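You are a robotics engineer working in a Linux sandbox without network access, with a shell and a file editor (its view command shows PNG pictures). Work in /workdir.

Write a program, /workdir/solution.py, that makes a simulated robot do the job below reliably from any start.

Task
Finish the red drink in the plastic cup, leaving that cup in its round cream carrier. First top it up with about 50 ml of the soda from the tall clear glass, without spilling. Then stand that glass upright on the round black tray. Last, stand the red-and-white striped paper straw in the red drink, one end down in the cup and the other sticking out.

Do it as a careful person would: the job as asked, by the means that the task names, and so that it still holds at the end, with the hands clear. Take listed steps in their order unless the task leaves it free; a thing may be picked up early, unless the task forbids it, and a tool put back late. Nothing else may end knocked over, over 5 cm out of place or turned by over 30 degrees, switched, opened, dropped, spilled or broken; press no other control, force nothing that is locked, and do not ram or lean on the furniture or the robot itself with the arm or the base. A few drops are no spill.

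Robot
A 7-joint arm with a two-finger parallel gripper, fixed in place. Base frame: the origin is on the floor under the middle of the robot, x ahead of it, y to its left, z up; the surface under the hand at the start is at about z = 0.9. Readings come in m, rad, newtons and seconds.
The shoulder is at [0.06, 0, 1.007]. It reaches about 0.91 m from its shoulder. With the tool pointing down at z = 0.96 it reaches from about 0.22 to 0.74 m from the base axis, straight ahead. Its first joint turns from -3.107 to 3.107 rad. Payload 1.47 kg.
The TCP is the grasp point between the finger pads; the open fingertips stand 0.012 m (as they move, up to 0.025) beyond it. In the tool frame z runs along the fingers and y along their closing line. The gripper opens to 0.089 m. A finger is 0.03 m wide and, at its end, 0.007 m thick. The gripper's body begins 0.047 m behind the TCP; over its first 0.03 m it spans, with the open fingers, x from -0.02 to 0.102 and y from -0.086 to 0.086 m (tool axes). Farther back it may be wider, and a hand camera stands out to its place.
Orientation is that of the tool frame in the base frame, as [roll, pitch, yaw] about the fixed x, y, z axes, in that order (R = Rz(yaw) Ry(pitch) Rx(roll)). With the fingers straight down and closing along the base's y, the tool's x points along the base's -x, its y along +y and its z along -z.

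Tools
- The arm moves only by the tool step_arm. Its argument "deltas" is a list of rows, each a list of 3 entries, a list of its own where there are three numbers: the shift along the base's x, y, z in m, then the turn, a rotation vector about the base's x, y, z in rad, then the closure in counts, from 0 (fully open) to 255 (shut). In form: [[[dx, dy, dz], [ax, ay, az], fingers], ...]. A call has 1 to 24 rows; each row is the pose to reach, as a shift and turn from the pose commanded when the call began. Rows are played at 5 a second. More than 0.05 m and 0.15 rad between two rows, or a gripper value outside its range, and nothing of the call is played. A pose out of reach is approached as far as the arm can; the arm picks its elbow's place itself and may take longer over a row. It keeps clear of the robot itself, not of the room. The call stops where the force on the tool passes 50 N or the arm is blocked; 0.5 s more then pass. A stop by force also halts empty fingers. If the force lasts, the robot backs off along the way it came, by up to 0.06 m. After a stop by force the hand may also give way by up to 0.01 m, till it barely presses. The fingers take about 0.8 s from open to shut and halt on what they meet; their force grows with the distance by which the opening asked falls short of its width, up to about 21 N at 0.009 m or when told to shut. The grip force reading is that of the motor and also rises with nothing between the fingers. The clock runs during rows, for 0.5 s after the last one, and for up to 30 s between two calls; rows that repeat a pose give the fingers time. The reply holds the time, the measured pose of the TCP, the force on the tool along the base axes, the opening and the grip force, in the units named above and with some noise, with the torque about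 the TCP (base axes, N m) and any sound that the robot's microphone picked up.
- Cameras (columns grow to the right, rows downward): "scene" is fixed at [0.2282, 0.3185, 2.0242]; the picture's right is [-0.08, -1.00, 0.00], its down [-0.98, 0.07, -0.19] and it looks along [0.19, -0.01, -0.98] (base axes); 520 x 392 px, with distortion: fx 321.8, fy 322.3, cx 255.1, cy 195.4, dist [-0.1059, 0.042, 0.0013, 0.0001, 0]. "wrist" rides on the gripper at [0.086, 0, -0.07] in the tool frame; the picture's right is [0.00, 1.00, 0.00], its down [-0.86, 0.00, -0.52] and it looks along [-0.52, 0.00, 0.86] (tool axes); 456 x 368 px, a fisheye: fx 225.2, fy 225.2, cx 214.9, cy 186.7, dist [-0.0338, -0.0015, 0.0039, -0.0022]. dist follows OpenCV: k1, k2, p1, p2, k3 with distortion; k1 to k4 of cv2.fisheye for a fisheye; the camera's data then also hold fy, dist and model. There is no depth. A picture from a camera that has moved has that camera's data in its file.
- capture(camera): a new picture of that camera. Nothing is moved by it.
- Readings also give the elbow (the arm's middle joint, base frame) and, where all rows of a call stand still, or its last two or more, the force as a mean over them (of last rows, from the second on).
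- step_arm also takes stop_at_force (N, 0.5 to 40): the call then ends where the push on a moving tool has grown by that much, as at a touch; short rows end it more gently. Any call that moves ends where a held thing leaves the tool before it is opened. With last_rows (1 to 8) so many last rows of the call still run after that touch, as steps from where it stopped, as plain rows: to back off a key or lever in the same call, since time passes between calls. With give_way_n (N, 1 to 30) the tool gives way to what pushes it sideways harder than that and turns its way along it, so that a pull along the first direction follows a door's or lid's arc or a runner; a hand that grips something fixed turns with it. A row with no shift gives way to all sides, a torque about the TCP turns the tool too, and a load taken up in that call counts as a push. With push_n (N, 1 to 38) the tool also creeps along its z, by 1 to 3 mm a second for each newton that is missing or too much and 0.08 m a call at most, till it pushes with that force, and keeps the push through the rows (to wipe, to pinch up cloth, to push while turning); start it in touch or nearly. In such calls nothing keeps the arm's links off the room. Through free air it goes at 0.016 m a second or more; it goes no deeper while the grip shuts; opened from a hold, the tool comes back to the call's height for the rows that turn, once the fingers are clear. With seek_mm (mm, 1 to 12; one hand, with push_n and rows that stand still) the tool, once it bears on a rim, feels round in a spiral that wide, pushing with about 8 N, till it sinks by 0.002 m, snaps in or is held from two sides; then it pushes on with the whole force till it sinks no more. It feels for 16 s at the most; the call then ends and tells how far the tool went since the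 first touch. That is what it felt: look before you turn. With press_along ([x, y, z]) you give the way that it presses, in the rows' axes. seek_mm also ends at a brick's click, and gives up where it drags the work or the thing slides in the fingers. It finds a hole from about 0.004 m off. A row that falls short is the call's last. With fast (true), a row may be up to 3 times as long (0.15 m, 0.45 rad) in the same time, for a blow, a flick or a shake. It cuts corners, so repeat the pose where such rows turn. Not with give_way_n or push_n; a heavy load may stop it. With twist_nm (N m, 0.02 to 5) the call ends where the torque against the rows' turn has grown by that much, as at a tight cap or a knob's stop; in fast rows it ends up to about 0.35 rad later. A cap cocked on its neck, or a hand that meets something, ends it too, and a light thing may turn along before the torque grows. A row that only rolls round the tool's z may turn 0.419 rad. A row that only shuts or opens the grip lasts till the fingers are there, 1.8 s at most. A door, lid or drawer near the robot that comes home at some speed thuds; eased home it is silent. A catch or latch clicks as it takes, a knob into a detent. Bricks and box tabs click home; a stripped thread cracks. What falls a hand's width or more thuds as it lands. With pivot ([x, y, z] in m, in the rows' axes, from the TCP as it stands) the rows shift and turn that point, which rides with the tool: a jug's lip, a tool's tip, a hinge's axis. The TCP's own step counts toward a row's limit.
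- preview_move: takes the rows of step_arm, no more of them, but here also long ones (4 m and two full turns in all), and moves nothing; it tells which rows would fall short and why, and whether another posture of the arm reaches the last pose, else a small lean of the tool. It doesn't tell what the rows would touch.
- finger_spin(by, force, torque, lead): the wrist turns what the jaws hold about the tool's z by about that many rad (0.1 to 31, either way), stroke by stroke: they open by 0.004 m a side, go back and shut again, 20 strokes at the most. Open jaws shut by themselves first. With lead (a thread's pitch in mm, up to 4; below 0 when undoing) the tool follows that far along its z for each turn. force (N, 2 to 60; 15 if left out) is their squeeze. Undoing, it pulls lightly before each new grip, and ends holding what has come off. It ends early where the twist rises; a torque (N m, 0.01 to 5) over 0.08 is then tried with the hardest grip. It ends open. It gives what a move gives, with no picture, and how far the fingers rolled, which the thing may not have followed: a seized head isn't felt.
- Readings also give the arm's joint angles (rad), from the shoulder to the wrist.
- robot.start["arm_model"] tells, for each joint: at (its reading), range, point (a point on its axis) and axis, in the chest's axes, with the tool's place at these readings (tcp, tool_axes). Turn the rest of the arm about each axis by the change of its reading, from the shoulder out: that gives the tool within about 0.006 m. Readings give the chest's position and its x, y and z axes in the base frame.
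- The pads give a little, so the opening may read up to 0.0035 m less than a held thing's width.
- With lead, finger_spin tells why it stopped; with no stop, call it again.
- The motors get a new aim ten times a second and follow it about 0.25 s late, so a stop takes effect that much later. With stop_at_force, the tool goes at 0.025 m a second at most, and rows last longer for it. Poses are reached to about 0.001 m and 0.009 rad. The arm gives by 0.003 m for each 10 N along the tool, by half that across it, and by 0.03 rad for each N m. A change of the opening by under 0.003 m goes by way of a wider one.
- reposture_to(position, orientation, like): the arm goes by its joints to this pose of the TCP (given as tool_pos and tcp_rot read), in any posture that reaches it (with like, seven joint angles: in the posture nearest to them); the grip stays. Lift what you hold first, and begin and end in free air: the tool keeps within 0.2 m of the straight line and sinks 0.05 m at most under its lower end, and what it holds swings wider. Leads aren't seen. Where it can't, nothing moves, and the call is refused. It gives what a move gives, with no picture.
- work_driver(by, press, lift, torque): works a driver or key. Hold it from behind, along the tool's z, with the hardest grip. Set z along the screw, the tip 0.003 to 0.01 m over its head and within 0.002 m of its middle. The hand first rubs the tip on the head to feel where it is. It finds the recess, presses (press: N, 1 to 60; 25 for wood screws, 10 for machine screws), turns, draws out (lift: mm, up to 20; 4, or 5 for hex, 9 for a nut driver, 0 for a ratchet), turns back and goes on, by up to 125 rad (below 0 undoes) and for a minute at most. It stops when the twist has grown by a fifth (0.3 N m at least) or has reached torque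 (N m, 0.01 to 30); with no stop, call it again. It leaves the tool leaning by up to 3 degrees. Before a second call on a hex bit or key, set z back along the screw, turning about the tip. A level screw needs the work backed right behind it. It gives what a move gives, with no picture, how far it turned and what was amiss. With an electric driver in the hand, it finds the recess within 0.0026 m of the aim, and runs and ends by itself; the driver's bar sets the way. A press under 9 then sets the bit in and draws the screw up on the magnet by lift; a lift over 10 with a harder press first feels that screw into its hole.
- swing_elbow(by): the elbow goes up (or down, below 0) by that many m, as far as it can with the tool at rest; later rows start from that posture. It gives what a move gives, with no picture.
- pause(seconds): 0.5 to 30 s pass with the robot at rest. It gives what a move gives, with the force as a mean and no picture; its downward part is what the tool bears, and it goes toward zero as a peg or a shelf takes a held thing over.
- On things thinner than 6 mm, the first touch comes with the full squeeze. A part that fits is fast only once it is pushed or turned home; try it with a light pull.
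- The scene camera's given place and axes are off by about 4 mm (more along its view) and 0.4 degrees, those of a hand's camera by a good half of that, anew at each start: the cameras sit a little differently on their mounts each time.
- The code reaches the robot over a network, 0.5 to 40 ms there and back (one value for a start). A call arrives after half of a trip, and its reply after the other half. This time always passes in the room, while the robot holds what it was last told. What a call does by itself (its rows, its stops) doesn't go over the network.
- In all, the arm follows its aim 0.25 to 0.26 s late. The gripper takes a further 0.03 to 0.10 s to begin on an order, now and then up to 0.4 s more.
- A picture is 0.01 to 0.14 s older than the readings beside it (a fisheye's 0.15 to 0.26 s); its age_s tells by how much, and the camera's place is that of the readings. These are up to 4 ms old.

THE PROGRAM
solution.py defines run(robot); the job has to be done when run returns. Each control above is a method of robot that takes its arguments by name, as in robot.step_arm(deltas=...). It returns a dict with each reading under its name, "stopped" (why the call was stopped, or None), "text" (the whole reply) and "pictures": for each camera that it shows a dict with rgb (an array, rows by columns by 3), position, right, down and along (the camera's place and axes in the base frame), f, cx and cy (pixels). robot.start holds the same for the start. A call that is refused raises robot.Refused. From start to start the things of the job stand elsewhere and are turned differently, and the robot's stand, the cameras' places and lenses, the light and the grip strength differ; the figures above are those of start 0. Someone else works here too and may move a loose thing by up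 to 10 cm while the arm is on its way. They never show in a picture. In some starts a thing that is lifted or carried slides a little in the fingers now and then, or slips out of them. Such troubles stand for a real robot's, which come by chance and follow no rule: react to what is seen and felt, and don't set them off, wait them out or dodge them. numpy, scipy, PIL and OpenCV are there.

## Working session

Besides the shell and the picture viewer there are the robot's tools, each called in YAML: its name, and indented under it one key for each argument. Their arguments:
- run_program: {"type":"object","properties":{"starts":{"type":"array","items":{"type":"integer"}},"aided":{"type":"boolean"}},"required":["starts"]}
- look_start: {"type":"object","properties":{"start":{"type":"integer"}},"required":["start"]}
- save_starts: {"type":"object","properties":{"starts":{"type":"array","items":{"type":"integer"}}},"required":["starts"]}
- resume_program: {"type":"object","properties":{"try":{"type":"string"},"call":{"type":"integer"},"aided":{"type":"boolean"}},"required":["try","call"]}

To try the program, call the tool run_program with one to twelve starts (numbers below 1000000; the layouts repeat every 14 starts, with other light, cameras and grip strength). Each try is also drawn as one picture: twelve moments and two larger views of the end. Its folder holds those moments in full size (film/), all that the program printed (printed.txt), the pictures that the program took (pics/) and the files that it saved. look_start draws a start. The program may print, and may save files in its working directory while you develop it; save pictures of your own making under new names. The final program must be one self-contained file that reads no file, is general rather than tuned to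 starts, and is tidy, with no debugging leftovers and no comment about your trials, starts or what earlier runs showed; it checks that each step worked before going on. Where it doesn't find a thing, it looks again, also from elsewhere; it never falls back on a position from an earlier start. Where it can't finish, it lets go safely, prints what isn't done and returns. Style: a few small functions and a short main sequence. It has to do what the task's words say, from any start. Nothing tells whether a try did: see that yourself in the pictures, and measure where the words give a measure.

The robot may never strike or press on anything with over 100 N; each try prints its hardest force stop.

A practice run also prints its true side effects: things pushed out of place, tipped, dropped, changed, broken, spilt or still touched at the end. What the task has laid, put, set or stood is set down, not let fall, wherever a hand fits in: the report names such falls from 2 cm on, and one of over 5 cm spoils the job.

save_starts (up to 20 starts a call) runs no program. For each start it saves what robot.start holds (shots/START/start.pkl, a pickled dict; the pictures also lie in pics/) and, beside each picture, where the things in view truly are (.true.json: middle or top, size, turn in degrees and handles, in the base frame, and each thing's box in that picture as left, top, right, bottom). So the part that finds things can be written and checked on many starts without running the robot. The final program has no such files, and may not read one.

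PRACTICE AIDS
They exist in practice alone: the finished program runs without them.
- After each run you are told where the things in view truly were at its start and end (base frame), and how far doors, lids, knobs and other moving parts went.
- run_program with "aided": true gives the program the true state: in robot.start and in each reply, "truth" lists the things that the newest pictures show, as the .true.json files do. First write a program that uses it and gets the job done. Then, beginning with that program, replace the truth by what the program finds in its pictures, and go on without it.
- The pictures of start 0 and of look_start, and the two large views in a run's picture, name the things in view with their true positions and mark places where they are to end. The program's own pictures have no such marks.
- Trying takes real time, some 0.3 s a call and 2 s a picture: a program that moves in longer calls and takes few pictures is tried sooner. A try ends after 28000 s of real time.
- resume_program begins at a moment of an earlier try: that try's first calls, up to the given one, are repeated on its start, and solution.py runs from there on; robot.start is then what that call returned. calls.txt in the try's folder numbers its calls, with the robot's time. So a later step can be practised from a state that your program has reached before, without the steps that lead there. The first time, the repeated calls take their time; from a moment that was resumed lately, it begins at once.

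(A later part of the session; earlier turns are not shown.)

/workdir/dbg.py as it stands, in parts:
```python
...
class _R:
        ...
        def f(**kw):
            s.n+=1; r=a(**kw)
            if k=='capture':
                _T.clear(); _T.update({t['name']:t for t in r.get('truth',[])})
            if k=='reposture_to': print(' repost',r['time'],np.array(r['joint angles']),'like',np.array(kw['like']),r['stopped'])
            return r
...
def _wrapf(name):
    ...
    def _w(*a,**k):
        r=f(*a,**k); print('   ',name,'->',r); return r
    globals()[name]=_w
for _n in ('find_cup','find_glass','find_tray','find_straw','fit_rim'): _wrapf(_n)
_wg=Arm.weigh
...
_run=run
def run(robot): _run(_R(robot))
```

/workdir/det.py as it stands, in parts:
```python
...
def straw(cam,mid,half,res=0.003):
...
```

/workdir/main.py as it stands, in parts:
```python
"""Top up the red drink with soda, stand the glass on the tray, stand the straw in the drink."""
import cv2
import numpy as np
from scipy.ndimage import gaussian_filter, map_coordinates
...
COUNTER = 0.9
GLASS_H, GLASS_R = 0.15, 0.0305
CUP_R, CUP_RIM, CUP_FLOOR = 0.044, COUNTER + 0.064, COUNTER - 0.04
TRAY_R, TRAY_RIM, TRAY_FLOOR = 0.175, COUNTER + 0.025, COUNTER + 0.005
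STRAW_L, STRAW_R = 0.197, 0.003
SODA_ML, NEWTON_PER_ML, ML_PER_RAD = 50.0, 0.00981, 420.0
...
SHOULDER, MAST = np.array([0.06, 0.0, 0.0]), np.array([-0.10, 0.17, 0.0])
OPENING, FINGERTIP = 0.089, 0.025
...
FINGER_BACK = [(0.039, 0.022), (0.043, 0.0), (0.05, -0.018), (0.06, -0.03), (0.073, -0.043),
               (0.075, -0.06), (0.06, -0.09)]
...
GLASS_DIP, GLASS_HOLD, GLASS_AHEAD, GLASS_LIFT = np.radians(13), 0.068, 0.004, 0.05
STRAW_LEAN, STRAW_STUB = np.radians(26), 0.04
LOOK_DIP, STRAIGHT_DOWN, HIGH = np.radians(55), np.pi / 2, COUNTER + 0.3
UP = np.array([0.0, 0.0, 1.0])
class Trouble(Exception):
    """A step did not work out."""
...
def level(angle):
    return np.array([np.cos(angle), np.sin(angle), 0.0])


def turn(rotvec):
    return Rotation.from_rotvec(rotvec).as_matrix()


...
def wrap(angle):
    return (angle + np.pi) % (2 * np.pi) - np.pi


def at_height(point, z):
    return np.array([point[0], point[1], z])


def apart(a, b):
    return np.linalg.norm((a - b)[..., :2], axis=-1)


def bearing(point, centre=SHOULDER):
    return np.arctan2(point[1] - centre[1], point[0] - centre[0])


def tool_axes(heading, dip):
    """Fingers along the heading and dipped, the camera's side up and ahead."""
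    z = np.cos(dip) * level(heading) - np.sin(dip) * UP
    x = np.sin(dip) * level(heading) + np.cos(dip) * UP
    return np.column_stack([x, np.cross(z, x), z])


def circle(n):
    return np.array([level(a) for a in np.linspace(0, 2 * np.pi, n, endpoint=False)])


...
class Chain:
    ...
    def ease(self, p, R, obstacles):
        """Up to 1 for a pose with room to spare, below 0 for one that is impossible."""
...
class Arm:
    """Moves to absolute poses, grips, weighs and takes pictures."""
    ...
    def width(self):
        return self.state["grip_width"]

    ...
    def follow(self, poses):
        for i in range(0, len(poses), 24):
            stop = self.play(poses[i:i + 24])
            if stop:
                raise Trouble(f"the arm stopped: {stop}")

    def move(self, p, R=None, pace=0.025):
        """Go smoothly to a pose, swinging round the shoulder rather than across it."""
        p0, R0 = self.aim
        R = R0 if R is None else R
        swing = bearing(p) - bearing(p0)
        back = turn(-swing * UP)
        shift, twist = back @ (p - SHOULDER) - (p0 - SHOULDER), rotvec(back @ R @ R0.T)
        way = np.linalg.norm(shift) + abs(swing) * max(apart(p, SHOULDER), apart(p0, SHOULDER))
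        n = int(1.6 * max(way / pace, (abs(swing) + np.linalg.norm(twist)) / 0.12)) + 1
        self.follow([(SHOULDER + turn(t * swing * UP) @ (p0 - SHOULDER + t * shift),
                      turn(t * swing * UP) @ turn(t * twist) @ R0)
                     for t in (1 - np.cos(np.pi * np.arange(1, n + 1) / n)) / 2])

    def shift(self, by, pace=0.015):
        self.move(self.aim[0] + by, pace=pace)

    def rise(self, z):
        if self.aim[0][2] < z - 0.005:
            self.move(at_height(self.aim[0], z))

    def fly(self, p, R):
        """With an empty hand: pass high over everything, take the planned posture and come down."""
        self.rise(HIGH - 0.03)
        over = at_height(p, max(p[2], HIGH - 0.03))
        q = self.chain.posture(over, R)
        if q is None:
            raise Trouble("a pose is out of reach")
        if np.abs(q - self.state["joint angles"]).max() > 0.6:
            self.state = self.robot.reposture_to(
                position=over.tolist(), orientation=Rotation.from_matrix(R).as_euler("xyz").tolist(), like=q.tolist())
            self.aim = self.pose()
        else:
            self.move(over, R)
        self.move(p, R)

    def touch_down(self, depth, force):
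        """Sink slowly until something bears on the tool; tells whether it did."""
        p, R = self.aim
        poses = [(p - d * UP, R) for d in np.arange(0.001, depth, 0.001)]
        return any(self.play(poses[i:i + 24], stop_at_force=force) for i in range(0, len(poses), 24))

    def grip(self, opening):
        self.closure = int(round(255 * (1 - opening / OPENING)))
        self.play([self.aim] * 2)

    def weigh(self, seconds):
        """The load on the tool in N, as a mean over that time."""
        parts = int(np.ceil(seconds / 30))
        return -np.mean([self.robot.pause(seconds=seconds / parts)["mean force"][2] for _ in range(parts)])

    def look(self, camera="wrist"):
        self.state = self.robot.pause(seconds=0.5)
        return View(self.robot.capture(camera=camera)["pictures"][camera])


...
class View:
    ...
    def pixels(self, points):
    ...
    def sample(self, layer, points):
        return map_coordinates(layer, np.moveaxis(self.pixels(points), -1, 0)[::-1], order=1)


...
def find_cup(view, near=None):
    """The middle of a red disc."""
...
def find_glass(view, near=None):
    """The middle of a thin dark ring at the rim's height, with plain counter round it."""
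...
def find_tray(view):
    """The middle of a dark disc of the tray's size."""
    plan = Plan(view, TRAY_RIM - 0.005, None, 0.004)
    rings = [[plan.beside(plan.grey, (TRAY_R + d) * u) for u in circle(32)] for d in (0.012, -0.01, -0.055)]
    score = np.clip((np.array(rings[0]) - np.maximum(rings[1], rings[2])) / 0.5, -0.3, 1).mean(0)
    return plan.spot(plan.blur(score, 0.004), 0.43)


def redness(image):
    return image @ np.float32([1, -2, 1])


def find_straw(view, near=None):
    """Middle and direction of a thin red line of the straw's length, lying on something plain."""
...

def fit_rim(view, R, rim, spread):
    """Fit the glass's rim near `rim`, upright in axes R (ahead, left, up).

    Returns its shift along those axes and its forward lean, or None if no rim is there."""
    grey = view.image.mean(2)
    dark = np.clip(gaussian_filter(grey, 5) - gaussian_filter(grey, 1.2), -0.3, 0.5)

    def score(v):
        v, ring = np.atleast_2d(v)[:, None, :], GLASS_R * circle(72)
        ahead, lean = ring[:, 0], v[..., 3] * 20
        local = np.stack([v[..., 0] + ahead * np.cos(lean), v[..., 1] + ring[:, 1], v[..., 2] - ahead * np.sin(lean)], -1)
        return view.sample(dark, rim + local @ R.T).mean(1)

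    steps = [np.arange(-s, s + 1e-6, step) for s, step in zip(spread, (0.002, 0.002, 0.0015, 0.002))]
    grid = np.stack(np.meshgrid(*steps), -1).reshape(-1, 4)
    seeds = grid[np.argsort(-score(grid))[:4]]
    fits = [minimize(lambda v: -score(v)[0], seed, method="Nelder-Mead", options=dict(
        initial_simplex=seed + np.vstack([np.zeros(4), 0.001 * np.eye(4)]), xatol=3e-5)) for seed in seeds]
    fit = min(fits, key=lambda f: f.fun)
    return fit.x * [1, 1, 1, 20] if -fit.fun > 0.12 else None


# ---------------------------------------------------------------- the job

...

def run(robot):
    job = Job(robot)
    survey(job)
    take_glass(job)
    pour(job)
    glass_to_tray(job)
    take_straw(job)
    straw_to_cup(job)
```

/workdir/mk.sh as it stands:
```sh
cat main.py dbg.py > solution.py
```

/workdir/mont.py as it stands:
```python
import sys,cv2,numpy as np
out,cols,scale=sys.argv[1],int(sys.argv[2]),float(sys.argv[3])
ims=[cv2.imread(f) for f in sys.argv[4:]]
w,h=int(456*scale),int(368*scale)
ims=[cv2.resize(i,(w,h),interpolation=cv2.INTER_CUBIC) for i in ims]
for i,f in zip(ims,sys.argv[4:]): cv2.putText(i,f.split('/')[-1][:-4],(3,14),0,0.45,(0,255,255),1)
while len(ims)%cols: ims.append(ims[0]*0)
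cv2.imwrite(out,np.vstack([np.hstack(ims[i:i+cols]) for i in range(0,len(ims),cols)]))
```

View /workdir/pics/a.png

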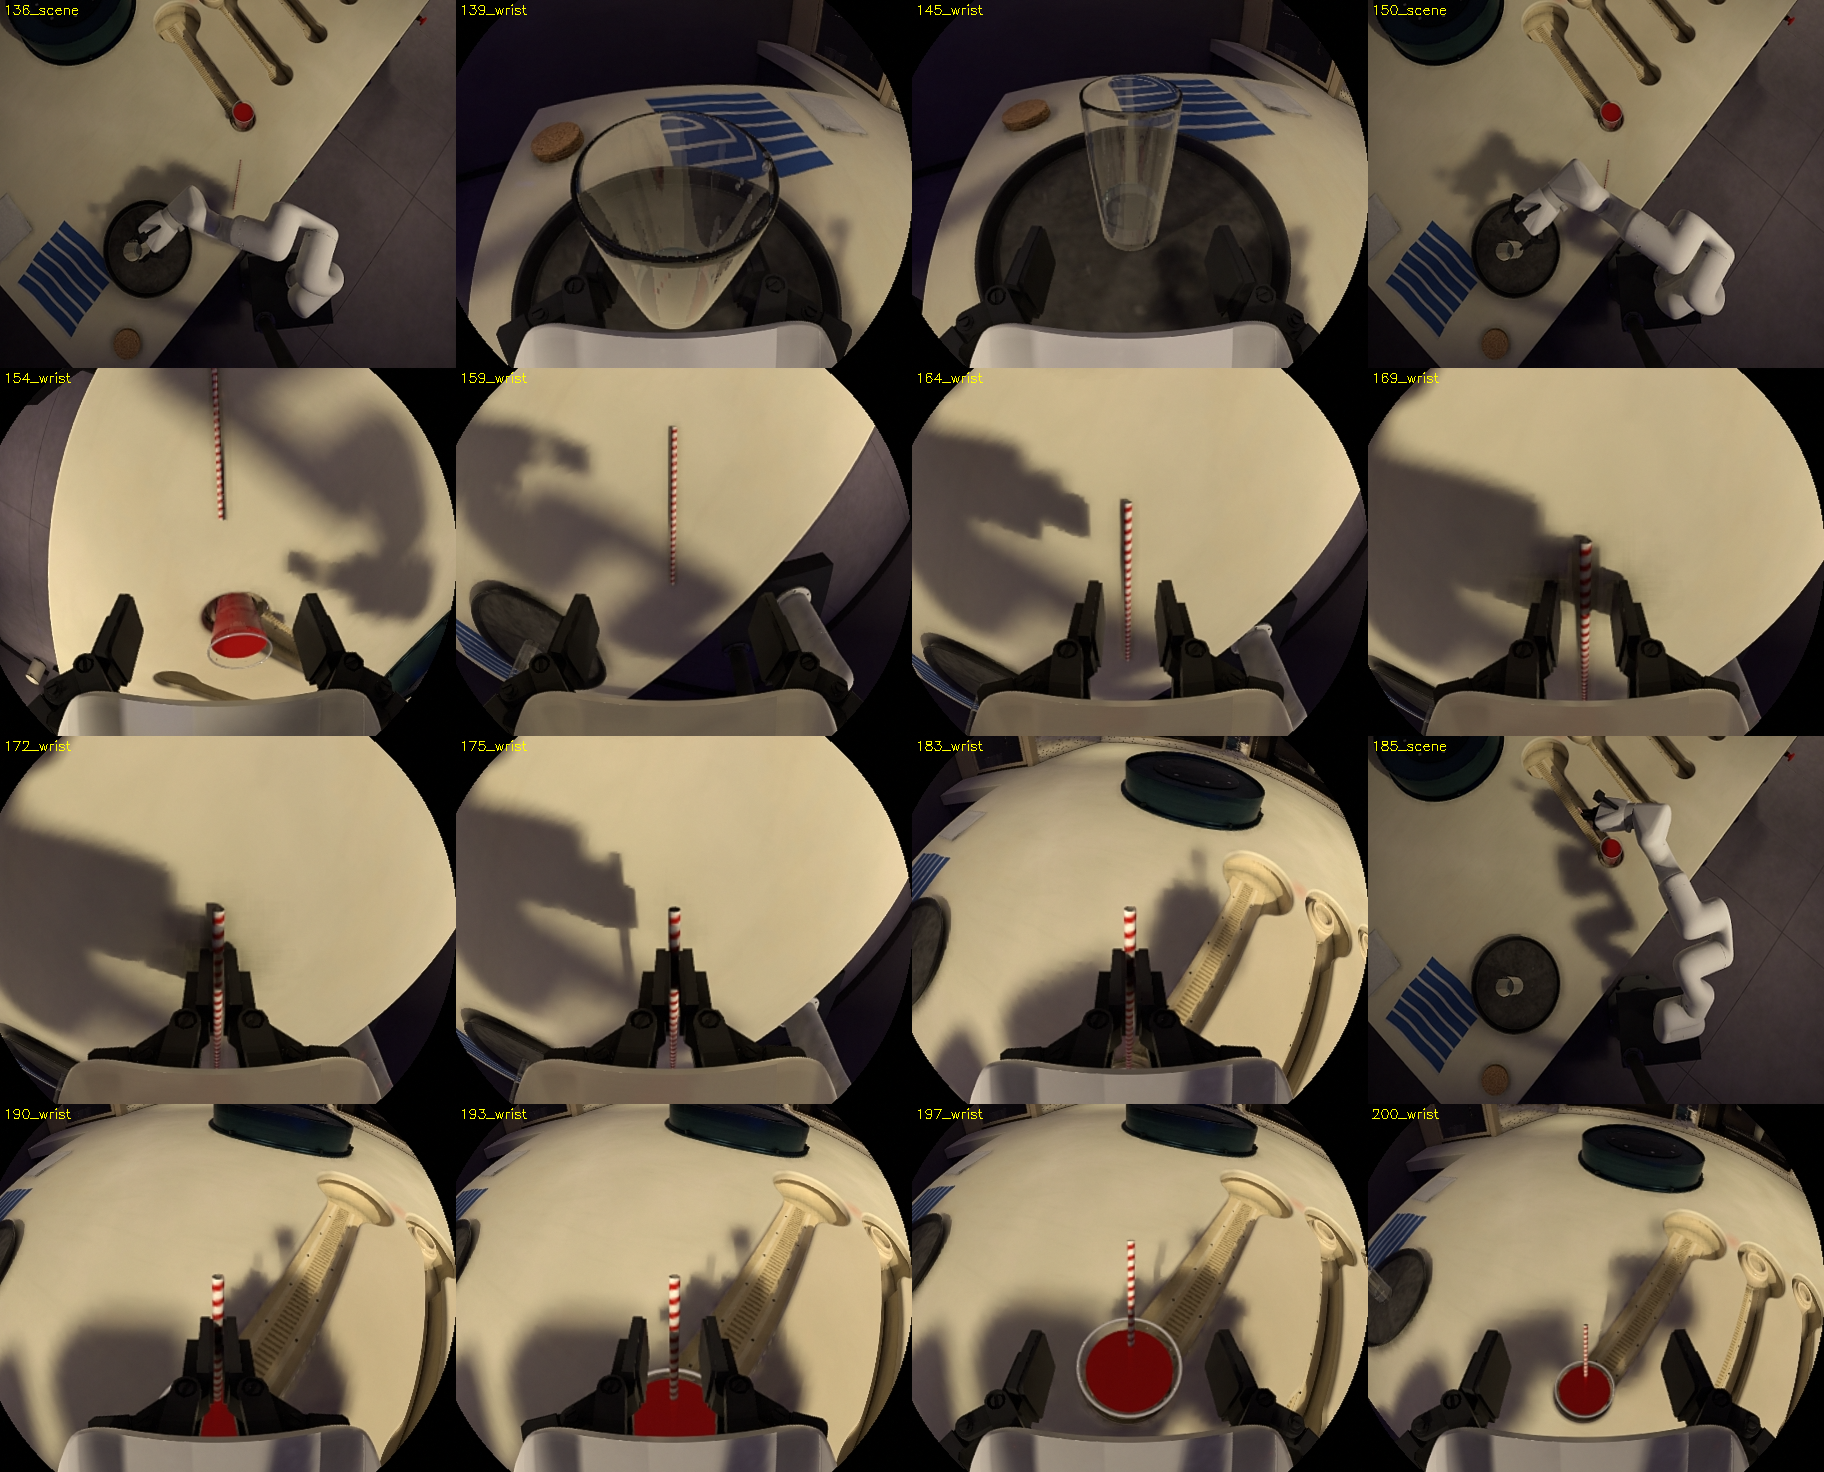

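```bash
cd /workdir
ls runs/009_start0/pics/*.png | sed -n '20,26p' | tr '\n' ' '; python3 mont.py pics/a.png 4 0.9 $(ls runs/009_start0/pics/*.png | sed -n '12p;21,23p')
```

```text
runs/009_start0/pics/084_wrist.png runs/009_start0/pics/090_wrist.png runs/009_start0/pics/096_wrist.png runs/009_start0/pics/101_wrist.png runs/009_start0/pics/107_wrist.png runs/009_start0/pics/118_wrist.png runs/009_start0/pics/128_wrist.png 
```

View /workdir/pics/a.png

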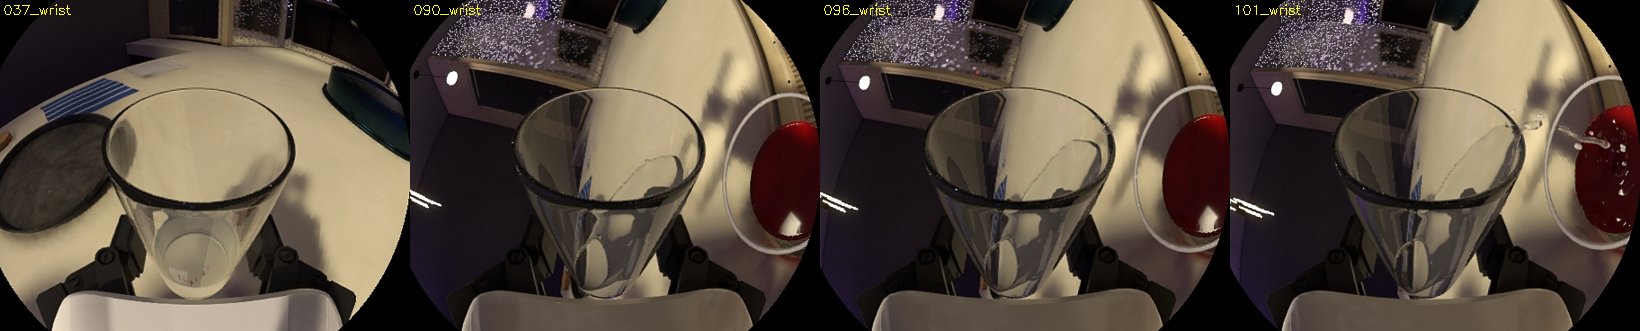

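```bash
cd /workdir; python3 - <<'EOF'
s=open('main.py').read()
a=s.index('# ---------------------------------------------------------------- the job')
s=s[:a]
s=s.replace('''        if np.abs(q - self.state["joint angles"]).max() > 0.6:
            self.state = self.robot.reposture_to(
                position=over.tolist(), orientation=Rotation.from_matrix(R).as_euler("xyz").tolist(), like=q.tolist())
            self.aim = self.pose()
        else:
            self.move(over, R)
        self.move(p, R)
''','''        if np.abs(q - self.state["joint angles"]).max() > 0.6:
            with suppress(self.robot.Refused):
                angles = Rotation.from_matrix(R).as_euler("xyz")
                self.state = self.robot.reposture_to(position=over.tolist(), orientation=angles.tolist(), like=q.tolist())
                self.aim = self.pose()
        self.move(over, R)
        self.move(p, R)
''')
s=s.replace("import cv2\n","from contextlib import suppress\nfrom itertools import cycle\n\nimport cv2\n")
s=s.replace('''        n = int(1.6 * max(way / pace, (abs(swing) + np.linalg.norm(twist)) / 0.12)) + 1
''','''        angle = abs(swing) + np.linalg.norm(twist)
        if way < 0.0005 and angle < 0.002:
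            return
        n = int(1.6 * max(way / pace, angle / 0.12)) + 1
''')
a=s.index('def fit_rim')
s=s[:a]+'''def fit_rim(view, R, rim, drop=0.006, lean=0.0):
    """Fit the glass's rim near `rim` or up to `drop` under it; R holds the axes ahead, left and up.

    Returns the rim's shift along those axes and its forward lean, or None if no rim is there."""
    grey = view.image.mean(2)
    dark = np.clip(gaussian_filter(grey, 5) - gaussian_filter(grey, 1.2), -0.3, 0.5)
    ring, scale = GLASS_R * circle(72), np.array([1, 1, 1, 20])

    def score(v):
        x, y, z, a = (np.atleast_2d(v) * scale).T[..., None]
        local = np.stack([x + ring[:, 0] * np.cos(a), y + ring[:, 1], z - ring[:, 0] * np.sin(a)], -1)
        return view.sample(dark, rim + local @ R.T).mean(1) - np.abs(z[:, 0])

    grid = np.stack(np.meshgrid(np.linspace(-0.01, 0.01, 11), np.linspace(-0.006, 0.006, 7),
                                np.arange(0.006, -drop, -0.0015), np.arange(-lean, lean + 0.01, 0.04) / 20), -1).reshape(-1, 4)
    fits = [minimize(lambda v: -score(v)[0], seed, method="Nelder-Mead",
                     options=dict(initial_simplex=seed + 0.001 * np.eye(5, 4), xatol=3e-5))
            for seed in grid[np.argsort(-score(grid))[:4]]]
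    fit = min(fits, key=lambda f: f.fun)
    return fit.x * scale if -fit.fun > 0.12 else None


def drink_in_view(view, cup):
    """Whether the red drink lies where the cup is taken to be."""
    points = at_height(cup, CUP_RIM - 0.027) + 0.018 * circle(24)
    points = points[np.linalg.norm(view.pixels(points) - view.centre, axis=1) < 0.9 * view.focal[0]]
    return len(points) == 0 or np.mean(view.sample(view.image[..., 0] - view.image[..., 1], points) > 0.4) > 0.6


def straw_in_cup(view, cup):
    """Whether a red-striped straw leans out over the cup's rim, to whichever side."""
    red, out, best = gaussian_filter(redness(view.image), 1), np.linspace(0.135, 0.185, 26)[:, None], 0
    for u in circle(180):
        for lean in np.radians([24, 27, 30, 33]):
            axis = np.sin(lean) * u + np.cos(lean) * UP
            points = at_height(cup + (CUP_R - 0.006) * u, CUP_RIM) + (out - 0.12) * axis
            across = np.cross(axis, points[0] - view.position)
            across *= 0.008 / np.linalg.norm(across)
            flank = np.maximum(view.sample(red, points + across), view.sample(red, points - across))
            best = max(best, np.clip(view.sample(red, points) - flank, -0.2, 0.4).mean())
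    return best


# ---------------------------------------------------------------- finding and planning

class Job:
    """What is known of the things and how far the work has come."""

    def __init__(self, robot):
        self.arm = Arm(robot)
        self.cup = self.tray = self.glass = self.straw = None
        self.hold = self.straw_taken_at = self.full_weight = None
        self.side, self.lookouts = 1, cycle((-0.6, 0.7, 0.0, 1.1, -0.3, 0.35))

    def obstacles(self, glass=True):
        things = [(self.cup, CUP_R, CUP_RIM), (self.tray, TRAY_R, TRAY_RIM),
                  (self.glass if glass else None, GLASS_R + 0.003, TRAY_FLOOR + GLASS_H)]
        return [thing for thing in things if thing[0] is not None]

    def choose(self, poses_for, headings, obstacles):
        """The heading whose poses have most room, earlier ones preferred, and that room."""
        rooms = [min(self.arm.chain.ease(p, R, obstacles) for p, R in poses_for(h)) for h in headings]
        best = int(np.argmax(np.array(rooms) - 0.01 * np.arange(len(rooms))))
        return headings[best], rooms[best]


def slants(spot, *sides):
    """Headings for coming at a spot slantwise, where the wrist is high and free to roll."""
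    return bearing(spot) + np.outer(sides, np.radians([50, 43, 57, 36, 64, 29, 72, 22, 80, 15])).ravel()


def search(job, finder, name):
    """Look for a thing with both cameras, with the arm in one place after another."""
    for _ in range(6):
        angle = next(job.lookouts)
        job.arm.fly(at_height(SHOULDER + 0.45 * level(angle), HIGH + 0.05), tool_axes(angle + 0.3, np.radians(70)))
        for camera in ("scene", "wrist"):
            found = finder(job.arm.look(camera))
            if found is not None:
                return found
    raise Trouble(f"the {name} is nowhere to be seen")


def look_closely(job, finder, spot, name):
    """Find a thing exactly with the hand's camera over it, following it if it has been moved."""
    if spot is None:
        spot = search(job, finder, name)
    for _ in range(4):
        for dip in np.radians([55, 42, 30]):
            poses = lambda h: [(at_height(spot - 0.05 * level(h), HIGH - 0.03), tool_axes(h, dip))]
            heading, room = job.choose(poses, slants(spot, job.side, -job.side), [])
            if room > 0.3:
                break
        job.arm.fly(*poses(heading)[0])
        seen, spot = spot, finder(job.arm.look(), spot)
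        if spot is None:
            spot = search(job, finder, name)
        elif apart(seen, spot) < 0.03:
            return spot
    raise Trouble(f"the {name} cannot be made out from close by")


def survey(job):
    """Find everything roughly and the cup exactly."""
    view = job.arm.look("scene")
    job.cup, job.tray, job.glass, job.straw = find_cup(view), find_tray(view), find_glass(view), find_straw(view)
    if job.tray is None:
        job.tray = search(job, find_tray, "tray")
    job.cup = look_closely(job, find_cup, job.cup, "cup")


# ---------------------------------------------------------------- the glass

class Hold:
    """Where the glass sits in the fingers: its rim ahead of and above the TCP, and the hand's dip."""

    def __init__(self):
        self.rim, self.dip, self.bias = np.array([GLASS_AHEAD, 0, GLASS_HOLD]), GLASS_DIP, np.zeros(4)

    def measure(self, arm, view, **spread):
        p, R = arm.pose()
        R = R @ tool_axes(0, self.dip).T
        return fit_rim(view, R, p + R @ self.rim, **spread)

    def update(self, arm):
        """Follow any sliding of the glass in the fingers; returns the view used."""
        view = arm.look()
        if arm.width() < 0.05:
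            raise Trouble("the glass has left the fingers")
        fit = self.measure(arm, view, drop=self.rim[2] - 0.01, lean=0.16)
        change = np.zeros(4) if fit is None else (fit - self.bias) * [1, 0, 1, 1]
        if np.linalg.norm(change[:3]) > 0.002 or abs(change[3]) > 0.03:
            self.rim = turn([0, -change[3], 0]) @ (self.rim + change[:3])
            self.dip -= change[3]
        return view

    def pose(self, foot, heading):
        """The tool's pose that has the glass upright with its foot there."""
        return foot + GLASS_H * UP - turn(heading * UP) @ self.rim, tool_axes(heading, self.dip)

    def pour_pose(self, cup, heading, side, tilt):
        """The glass tilted toward the cup, its lip as low over the cup's middle as there is room for."""
        toward, roll = level(heading - side * np.pi / 2), turn(side * tilt * level(heading))
        R = roll @ tool_axes(heading, self.dip)
        lip = roll @ (turn(heading * UP) @ self.rim + GLASS_R * toward)
        p = cup - np.interp(tilt, [0, 0.95], [0.085, 0.009]) * toward - lip
        wall = p + lip - np.outer(np.linspace(0, GLASS_H, 16), roll @ UP)
        finger = p + np.array([[x, side * y, z] for x in (-0.017, 0, 0.017) for y, z in FINGER_BACK]) @ R.T
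        hull = np.vstack([wall, finger])
        floor = np.interp(apart(hull, cup), [CUP_R + 0.007, CUP_R + 0.025], [CUP_RIM + 0.011, COUNTER + 0.025])
        return p + UP * max((floor - hull[:, 2]).max(), COUNTER + GLASS_LIFT - wall[-1, 2]), R


def stand_heading(job, spot, side):
    """The best heading for taking or leaving the glass at a spot, and its room."""
    def poses(heading):
        p, R = Hold().pose(at_height(spot, COUNTER), heading)
        return [(p, R), (p - 0.08 * level(heading), R)]
    return job.choose(poses, slants(spot, side), job.obstacles(glass=False))


def pour_heading(job, side):
    poses = lambda heading: [Hold().pour_pose(job.cup, heading, side, tilt) for tilt in (0, 1.45)]
    return job.choose(poses, slants(job.cup, side), [(job.tray, TRAY_R, TRAY_RIM)])


def choose_side(job):
    """The hand keeps to one side of the glass from taking it to leaving it."""
    def room(side):
        plans = stand_heading(job, job.glass, side), pour_heading(job, side), stand_heading(job, job.tray, side)
        return min(room for _, room in plans)
    job.side = 1 if room(1) > room(-1) - 0.2 else -1


def in_place(fit):
    return fit is not None and abs(fit[0]) < 0.009 and abs(fit[1]) < 0.007


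def take_glass(job):
    arm, hold = job.arm, Hold()
    job.glass = look_closely(job, find_glass, job.glass, "glass")
    choose_side(job)
    heading, room = stand_heading(job, job.glass, job.side)
    if room < 0:
        raise Trouble("there is no room for the hand at the glass")
    p, R = hold.pose(at_height(job.glass, COUNTER), heading)
    before = p - 0.08 * level(heading)
    arm.fly(at_height(before, HIGH - 0.03), tool_axes(heading, np.radians(30)))
    for stand in ((before + 0.11 * UP, tool_axes(heading, np.radians(22))), (before + 0.02 * UP, R)):
        arm.move(*stand)
        if not in_place(fit_rim(arm.look(), turn(heading * UP), at_height(job.glass, COUNTER + GLASS_H))):
            raise Trouble("the glass has been moved")
    arm.move(p, R, pace=0.012)
    if not in_place(hold.measure(arm, arm.look())):
        raise Trouble("the glass is not between the fingers")
    arm.grip(0)
    hold.bias = hold.measure(arm, arm.look())
    if not in_place(hold.bias) or not 0.055 < arm.width() < 0.068:
        raise Trouble("the glass is not gripped well")
    job.hold = hold
    arm.shift(GLASS_LIFT * UP, pace=0.01)
    hold.update(arm)
    if arm.weigh(1) < 1.5:
        raise Trouble("the glass has not come up with the hand")


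def carry_glass(job, foot, heading):
    """Carry the glass upright to a spot, higher if the way leads past the cup."""
    arm, hold = job.arm, job.hold
    start = arm.aim[0]
    near_cup = apart(np.linspace(start, foot, 30), job.cup).min() < 0.1
    foot = at_height(foot, max(foot[2], CUP_RIM + 0.03) if near_cup else foot[2])
    arm.rise(hold.pose(foot, heading)[0][2])
    arm.move(*hold.pose(foot, heading))
    hold.update(arm)


def set_glass_down(job, spot, floor):
    """Stand the held glass upright at a spot and draw the hand away; returns the heading used."""
    arm, hold = job.arm, job.hold
    heading = stand_heading(job, spot, job.side)[0]
    carry_glass(job, at_height(spot, floor + 0.03), heading)
    arm.move(*hold.pose(at_height(spot, floor + 0.012), heading), pace=0.008)
    if not arm.touch_down(0.04, 3.0):
        raise Trouble("the glass finds nothing to stand on")
    arm.grip(OPENING)
    job.hold, job.glass = None, spot
    arm.shift(-0.08 * level(heading) + 0.02 * UP)
    return heading


class Pour:
    """Tilts the held glass over the cup and tells by its weight how much has run out."""

    def __init__(self, job):
        self.job, self.heading, self.tilt = job, pour_heading(job, job.side)[0], 0.0

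    def pose(self, tilt):
        return self.job.hold.pour_pose(self.job.cup, self.heading, self.job.side, tilt)

    def tilt_to(self, goal, step):
        angles = np.linspace(self.tilt, goal, int(abs(goal - self.tilt) / step) + 2)
        self.job.arm.move(*self.pose(self.tilt), pace=0.008)
        self.tilt = goal
        self.job.arm.follow([self.pose(angle) for angle in angles[1:]])

    def poured(self, seconds):
        return (self.job.full_weight - self.job.arm.weigh(seconds)) / NEWTON_PER_ML

    def check(self):
        view = self.job.hold.update(self.job.arm)
        if self.job.hold.rim[2] < 0.038 or abs(self.job.hold.dip - GLASS_DIP) > 0.25:
            raise Trouble("the glass has slid too far to pour from")
        return view

    def run(self, before):
        """Feel for the tilt at which the soda starts to run, then close in on the amount."""
        self.tilt_to(np.radians(55), 0.05)
        if not drink_in_view(self.check(), self.job.cup):
            self.job.cup = None
            raise Trouble("the cup is not under the glass")
        enough = min(before + 12, SODA_ML - 4)
        while self.tilt < 1.6 and (self.poured(6) < enough or self.poured(20) < enough):
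            self.check()
            self.tilt_to(self.tilt + np.radians(2.5 if before < 10 else 1.0), 0.015)
        for _ in range(5):
            missing = SODA_ML - self.poured(60)
            if missing < 2.5 or self.tilt > 1.6:
                break
            self.check()
            self.tilt_to(self.tilt + (missing - 8 if missing > 18 else missing) / ML_PER_RAD, 0.008)
            self.job.arm.wait(6)


def top_up(job):
    """top up the drink with soda"""
    arm = job.arm
    if job.cup is None:
        job.cup = look_closely(job, find_cup, None, "cup")
    take_glass(job)
    pour = Pour(job)
    carry_glass(job, at_height(pour.pose(0)[0], COUNTER + GLASS_LIFT), pour.heading)
    arm.move(*pour.pose(0))
    if job.full_weight is None:
        job.full_weight, poured = arm.weigh(120), 0.0
    else:
        poured = pour.poured(60)
    for _ in range(2):
        if poured < SODA_ML - 8:
            pour.check()
            try:
                pour.run(poured)
            finally:
                pour.tilt_to(0.0, 0.05)
            job.hold.update(arm)
            poured = pour.poured(60)
    print(f"about {poured:.0f} ml of soda poured")
    if poured < SODA_ML - 8:
        raise Trouble("too little soda has come out")


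def glass_to_tray(job):
    """stand the glass on the tray"""
    arm = job.arm
    if job.hold is None:
        take_glass(job)
    for _ in range(4):
        seen = find_tray(arm.look("scene"))
        job.tray = job.tray if seen is None else seen
        if apart(arm.aim[0], job.tray) < 0.03:
            break
        carry_glass(job, at_height(job.tray, TRAY_FLOOR + GLASS_LIFT), stand_heading(job, job.tray, job.side)[0])
    heading = set_glass_down(job, job.tray, TRAY_FLOOR)
    fit_rim(arm.look(), turn(heading * UP), at_height(job.glass, TRAY_FLOOR + GLASS_H))
    arm.rise(HIGH - 0.03)
    arm.look()


# ---------------------------------------------------------------- the straw

def straw_grasp(job):
    """The pose that has the fingertips on the counter astride the straw, near one of its ends."""
    middle, along = job.straw
    pose = lambda h: (at_height(middle + (STRAW_L / 2 - STRAW_STUB) * level(h), COUNTER + FINGERTIP),
                      tool_axes(h, STRAIGHT_DOWN))
    ends = sorted(bearing(along, np.zeros(3)) + np.array([0, np.pi]), key=lambda h: abs(wrap(h - bearing(middle))))
    return pose(job.choose(lambda h: [pose(h)], ends, job.obstacles())[0])


def hover_over_straw(job):
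    """Find the straw exactly with the hand's camera, following it if it has been moved."""
    for _ in range(5):
        job.straw = job.straw or search(job, find_straw, "straw")
        seen, R = job.straw[0], straw_grasp(job)[1]
        job.arm.fly(at_height(seen - 0.01 * R[:, 0], COUNTER + 0.18), R)
        job.straw = find_straw(job.arm.look(), seen)
        if job.straw and apart(seen, job.straw[0]) < 0.03 and straw_grasp(job)[1][:, 0] @ R[:, 0] > 0.95:
            return
    raise Trouble("the straw cannot be made out from close by")


def take_straw(job):
    arm = job.arm
    hover_over_straw(job)
    p, R = straw_grasp(job)
    arm.grip(0.03)
    arm.move(p + 0.05 * UP, R)
    seen = find_straw(arm.look(), job.straw[0])
    if seen is None or apart(seen[0], job.straw[0]) > 0.008 or abs(seen[1] @ job.straw[1]) < 0.997:
        raise Trouble("the straw has been moved")
    arm.move(p + 0.006 * UP, R, pace=0.012)
    if not arm.touch_down(0.015, 3.0):
        raise Trouble("the fingers do not find the counter")
    arm.shift(0.001 * UP)
    arm.grip(0.001)
    arm.look()
    job.straw_taken_at = arm.aim
    arm.shift(0.04 * UP, pace=0.01)
    check_straw(job)


def check_straw(job):
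    job.arm.look()
    if not 0.003 < job.arm.width() < 0.01:
        job.straw = job.straw_taken_at = None
        raise Trouble("the straw is not in the fingers")


def straw_to_cup(job):
    """stand the straw in the drink"""
    arm = job.arm
    take_straw(job)

    def pose(heading, out):
        R = tool_axes(heading, STRAW_LEAN)
        tip = at_height(job.cup - 0.016 * level(heading), CUP_FLOOR + 0.006) + out * R[:, 0]
        return tip + R @ [STRAW_L - STRAW_STUB, 0, STRAW_R + 0.001 - FINGERTIP], R

    heading = job.choose(lambda h: [pose(h, 0), pose(h, 0.13)], slants(job.cup, 1, -1), job.obstacles()[1:])[0]
    arm.rise(COUNTER + 0.22)
    p = arm.aim[0]
    arm.move(p, tool_axes(bearing(p) + heading - bearing(job.cup), STRAIGHT_DOWN))
    check_straw(job)
    arm.move(*pose(heading, 0.14))
    check_straw(job)
    arm.move(*pose(heading, 0), pace=0.01)
    check_straw(job)
    arm.grip(0.03)
    job.straw = job.straw_taken_at = None
    arm.shift(-0.06 * arm.aim[1][:, 2])
    arm.grip(OPENING)
    print("in cup", straw_in_cup(arm.look(), job.cup))
    arm.rise(HIGH)


# ---------------------------------------------------------------- the sequence

def let_go(job):
    """Put whatever is in the hand back where it was taken from, and lift the hand clear."""
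    arm = job.arm
    if job.hold and arm.width() > 0.05:
        set_glass_down(job, job.glass, COUNTER)
    elif job.straw_taken_at and arm.width() > 0.003:
        p, R = job.straw_taken_at
        arm.rise(COUNTER + 0.24)
        arm.move(at_height(p, COUNTER + 0.24), R)
        arm.move(p + 0.002 * UP, R)
        arm.grip(0.03)
    else:
        arm.grip(OPENING)
        if arm.aim[0][2] < HIGH - 0.05:
            arm.shift(-0.06 * arm.aim[1][:, 2])
    job.hold = job.straw_taken_at = None
    arm.rise(HIGH - 0.03)
    arm.grip(OPENING)


def attempt(job, step):
    """Do a step, starting it afresh after trouble; tells whether it worked."""
    for _ in range(5):
        try:
            step(job)
            return True
        except (Trouble, job.arm.robot.Refused) as trouble:
            print(f"{step.__name__}: {trouble}")
            with suppress(Trouble, job.arm.robot.Refused):
                let_go(job)
    return False


def run(robot):
    job = Job(robot)
    steps = [(survey, "find the things"), (top_up, "top up the drink"),
             (glass_to_tray, "stand the glass on the tray"), (straw_to_cup, "stand the straw in the drink")]
    for i, (step, _) in enumerate(steps):
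        if not attempt(job, step):
            print("not done:", "; ".join(what for _, what in steps[i:]))
            return
    print("done")
'''
s=s.replace('''    def look(self, camera="wrist"):
        self.state = self.robot.pause(seconds=0.5)
''','''    def wait(self, seconds):
        self.state = self.robot.pause(seconds=seconds)

    def look(self, camera="wrist"):
        self.wait(0.5)
''')
open('main.py','w').write(s)
d=open('dbg.py').read()
d=d.replace("for _n in (","_mz=minimize\n_best=[9]\ndef minimize(*a,**k):\n    r=_mz(*a,**k); _best[0]=min(_best[0],r.fun); return r\nfor _n in ('drink_in_view',")
d=d.replace("r=f(*a,**k); print('   ',name,'->',r); return r","_best[0]=9; r=f(*a,**k); print('   ',name,'->',r,('sc %.2f'%-_best[0]) if name=='fit_rim' else ''); return r")
d=d.replace("def run(robot): _run(_R(robot))","""def run(robot):
    import io,contextlib
    buf=io.StringIO()
    try:
        with contextlib.redirect_stdout(buf): _run(_R(robot))
    finally:
        open('log.txt','w').write(buf.getvalue())
        print('\\n'.join(l[:150] for l in buf.getvalue().split('\\n') if l and l[0]!=' '))
""")
open('dbg.py','w').write(d)
EOF
./mk.sh; python3 -c "import solution"
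```

```text
(no output)
```

run_program:
  starts: [1,2,3,4,5,6]
  aided: true

```text
start 1: the program ran to its end; ended at 668 s after 187 calls; force stops 0; side effects: none; picture: runs/010_start1/film.png
truly, at the start (base frame, m): tall glass middle [0.585, 0.463, 0.975], turned -157.0 degrees; red cup middle [0.709, 0.204, 0.911], turned -44.0 degrees; tray top [0.355, 0.666, 0.904], turned -47.0 degrees; paper straw middle [0.241, 0.356, 0.903], turned -27.0 degrees
truly, at the end (base frame, m): tall glass middle [0.353, 0.666, 0.979], turned -140.0 degrees; red cup middle [0.709, 0.204, 0.911], turned -44.0 degrees; tray top [0.355, 0.666, 0.904], turned -47.0 degrees; paper straw middle [0.604, 0.413, 0.903], turned -101.0 degrees
truly, parts that move: lane one cup carrier slides from 0 (shut) to 587 (open) mm: 587 at the start, 587 to 587 on the way, 587 at the end
about 58 ml of soda poured
straw_to_cup: the straw has been moved
straw_to_cup: the arm stopped: stopped in row 8: the held thing left the tool; the commanded pose is now the measured one
straw_to_cup: a pose is out of reach
straw_to_cup: a pose is out of reach
straw_to_cup: a pose is out of reach
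not done: stand the straw in the drink

start 2: the program ran to its end; ended at 115 s after 81 calls; force stops 0; side effects: none; picture: runs/010_start2/film.png
truly, at the start (base frame, m): tall glass middle [0.419, 0.393, 0.975], turned 8.0 degrees; red cup middle [0.674, 0.168, 0.911], turned -44.0 degrees; tray top [0.268, 0.659, 0.905], turned 32.0 degrees; paper straw middle [0.253, 0.344, 0.903], turned -46.0 degrees
truly, at the end (base frame, m): tall glass middle [0.419, 0.393, 0.975], turned 8.0 degrees; red cup middle [0.674, 0.168, 0.911], turned -44.0 degrees; tray top [0.268, 0.659, 0.905], turned 32.0 degrees; paper straw middle [0.253, 0.344, 0.903], turned -46.0 degrees; lane one cup carrier middle [0.672, 0.169, 0.836], slid to 0.587 (shut 0.0, open 0.587)
truly, parts that move: lane one cup carrier slides from 0 (shut) to 587 (open) mm: 587 at the start, 587 to 587 on the way, 587 at the end
top_up: the glass has been moved
top_up: the glass has been moved
top_up: the glass has been moved
top_up: the glass has been moved
top_up: the glass has been moved
not done: top up the drink; stand the glass on the tray; stand the straw in the drink

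start 3: the program ran to its end; ended at 596 s after 152 calls; force stops 0; side effects: none; picture: runs/010_start3/film.png
truly, at the start (base frame, m): tall glass middle [0.711, 0.459, 0.975], turned -79.0 degrees; red cup middle [0.709, 0.133, 0.911], turned -44.0 degrees; tray top [0.255, 0.582, 0.905], turned 37.0 degrees; paper straw middle [0.502, 0.248, 0.903], turned 128.0 degrees
truly, at the end (base frame, m): tall glass middle [0.253, 0.579, 0.98], turned -29.0 degrees; red cup middle [0.709, 0.133, 0.911], turned -44.0 degrees; tray top [0.255, 0.582, 0.905], turned 37.0 degrees; paper straw middle [0.744, 0.219, 0.944], turned -123.0 degrees; lane one cup carrier middle [0.708, 0.134, 0.836], slid to 0.587 (shut 0.0, open 0.587)
truly, parts that move: lane one cup carrier slides from 0 (shut) to 587 (open) mm: 587 at the start, 587 to 587 on the way, 587 at the end
about 62 ml of soda poured
in cup 0.07537088
done

start 4: the program ran to its end; ended at 777 s after 178 calls; force stops 0; side effects: none; picture: runs/010_start4/film.png
truly, at the start (base frame, m): tall glass middle [0.45, -0.096, 0.975], turned 94.0 degrees; red cup middle [0.545, -0.408, 0.911], turned -89.0 degrees; tray top [0.502, 0.219, 0.904], turned -83.0 degrees; paper straw middle [0.325, -0.093, 0.903], turned -128.0 degrees; round tray middle [0.502, 0.219, 0.912], turned -83.0 degrees
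truly, at the end (base frame, m): tall glass middle [0.504, 0.228, 0.979], turned 135.0 degrees; red cup middle [0.545, -0.408, 0.911], turned -89.0 degrees; tray top [0.502, 0.219, 0.904], turned -83.0 degrees; paper straw middle [0.571, -0.401, 0.948], turned -169.0 degrees; lane one cup carrier middle [0.545, -0.406, 0.836], slid to 0.587 (shut 0.0, open 0.587)
truly, parts that move: lane one cup carrier slides from 0 (shut) to 587 (open) mm: 587 at the start, 587 to 587 on the way, 587 at the end; lane one key slides from 0 (shut) to 4 (open) mm: -0 at the start, -0 to -0 on the way, -0 at the end
about 62 ml of soda poured
straw_to_cup: the straw has been moved
in cup 0.23199329
done

start 5: the program ran to its end; ended at 592 s after 149 calls; force stops 0; side effects: none; picture: runs/010_start5/film.png
truly, at the start (base frame, m): tall glass middle [0.525, -0.122, 0.975], turned 9.0 degrees; red cup middle [0.545, -0.408, 0.911], turned -89.0 degrees; tray top [0.379, 0.229, 0.904], turned -93.0 degrees; paper straw middle [0.311, -0.178, 0.903], turned 46.0 degrees
truly, at the end (base frame, m): tall glass middle [0.377, 0.231, 0.979], turned 60.0 degrees; red cup middle [0.545, -0.408, 0.911], turned -89.0 degrees; tray top [0.379, 0.229, 0.904], turned -93.0 degrees; paper straw middle [0.571, -0.401, 0.948], turned 11.0 degrees; lane one cup carrier middle [0.545, -0.406, 0.836], slid to 0.587 (shut 0.0, open 0.587)
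truly, parts that move: lane one cup carrier slides from 0 (shut) to 587 (open) mm: 587 at the start, 587 to 587 on the way, 587 at the end; lane one key slides from 0 (shut) to 4 (open) mm: -0 at the start, -0 to -0 on the way, -0 at the end
about 55 ml of soda poured
in cup 0.18392724
done

start 6: the program ran to its end; ended at 592 s after 151 calls; force stops 0; side effects: none; picture: runs/010_start6/film.png
truly, at the start (base frame, m): tall glass middle [0.729, 0.415, 0.975], turned 23.0 degrees; red cup middle [0.744, 0.098, 0.911], turned -44.0 degrees; tray top [0.447, 0.498, 0.904], turned -44.0 degrees; paper straw middle [0.345, 0.129, 0.903], turned 125.0 degrees
truly, at the end (base frame, m): tall glass middle [0.436, 0.506, 0.979], turned 52.0 degrees; red cup middle [0.744, 0.098, 0.911], turned -44.0 degrees; tray top [0.447, 0.498, 0.904], turned -44.0 degrees; paper straw middle [0.758, 0.121, 0.947], turned -121.0 degrees; lane one cup carrier middle [0.743, 0.099, 0.836], slid to 0.587 (shut 0.0, open 0.587)
truly, parts that move: lane one cup carrier slides from 0 (shut) to 587 (open) mm: 587 at the start, 587 to 587 on the way, 587 at the end
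about 52 ml of soda poured
in cup 0.22688675
done
```

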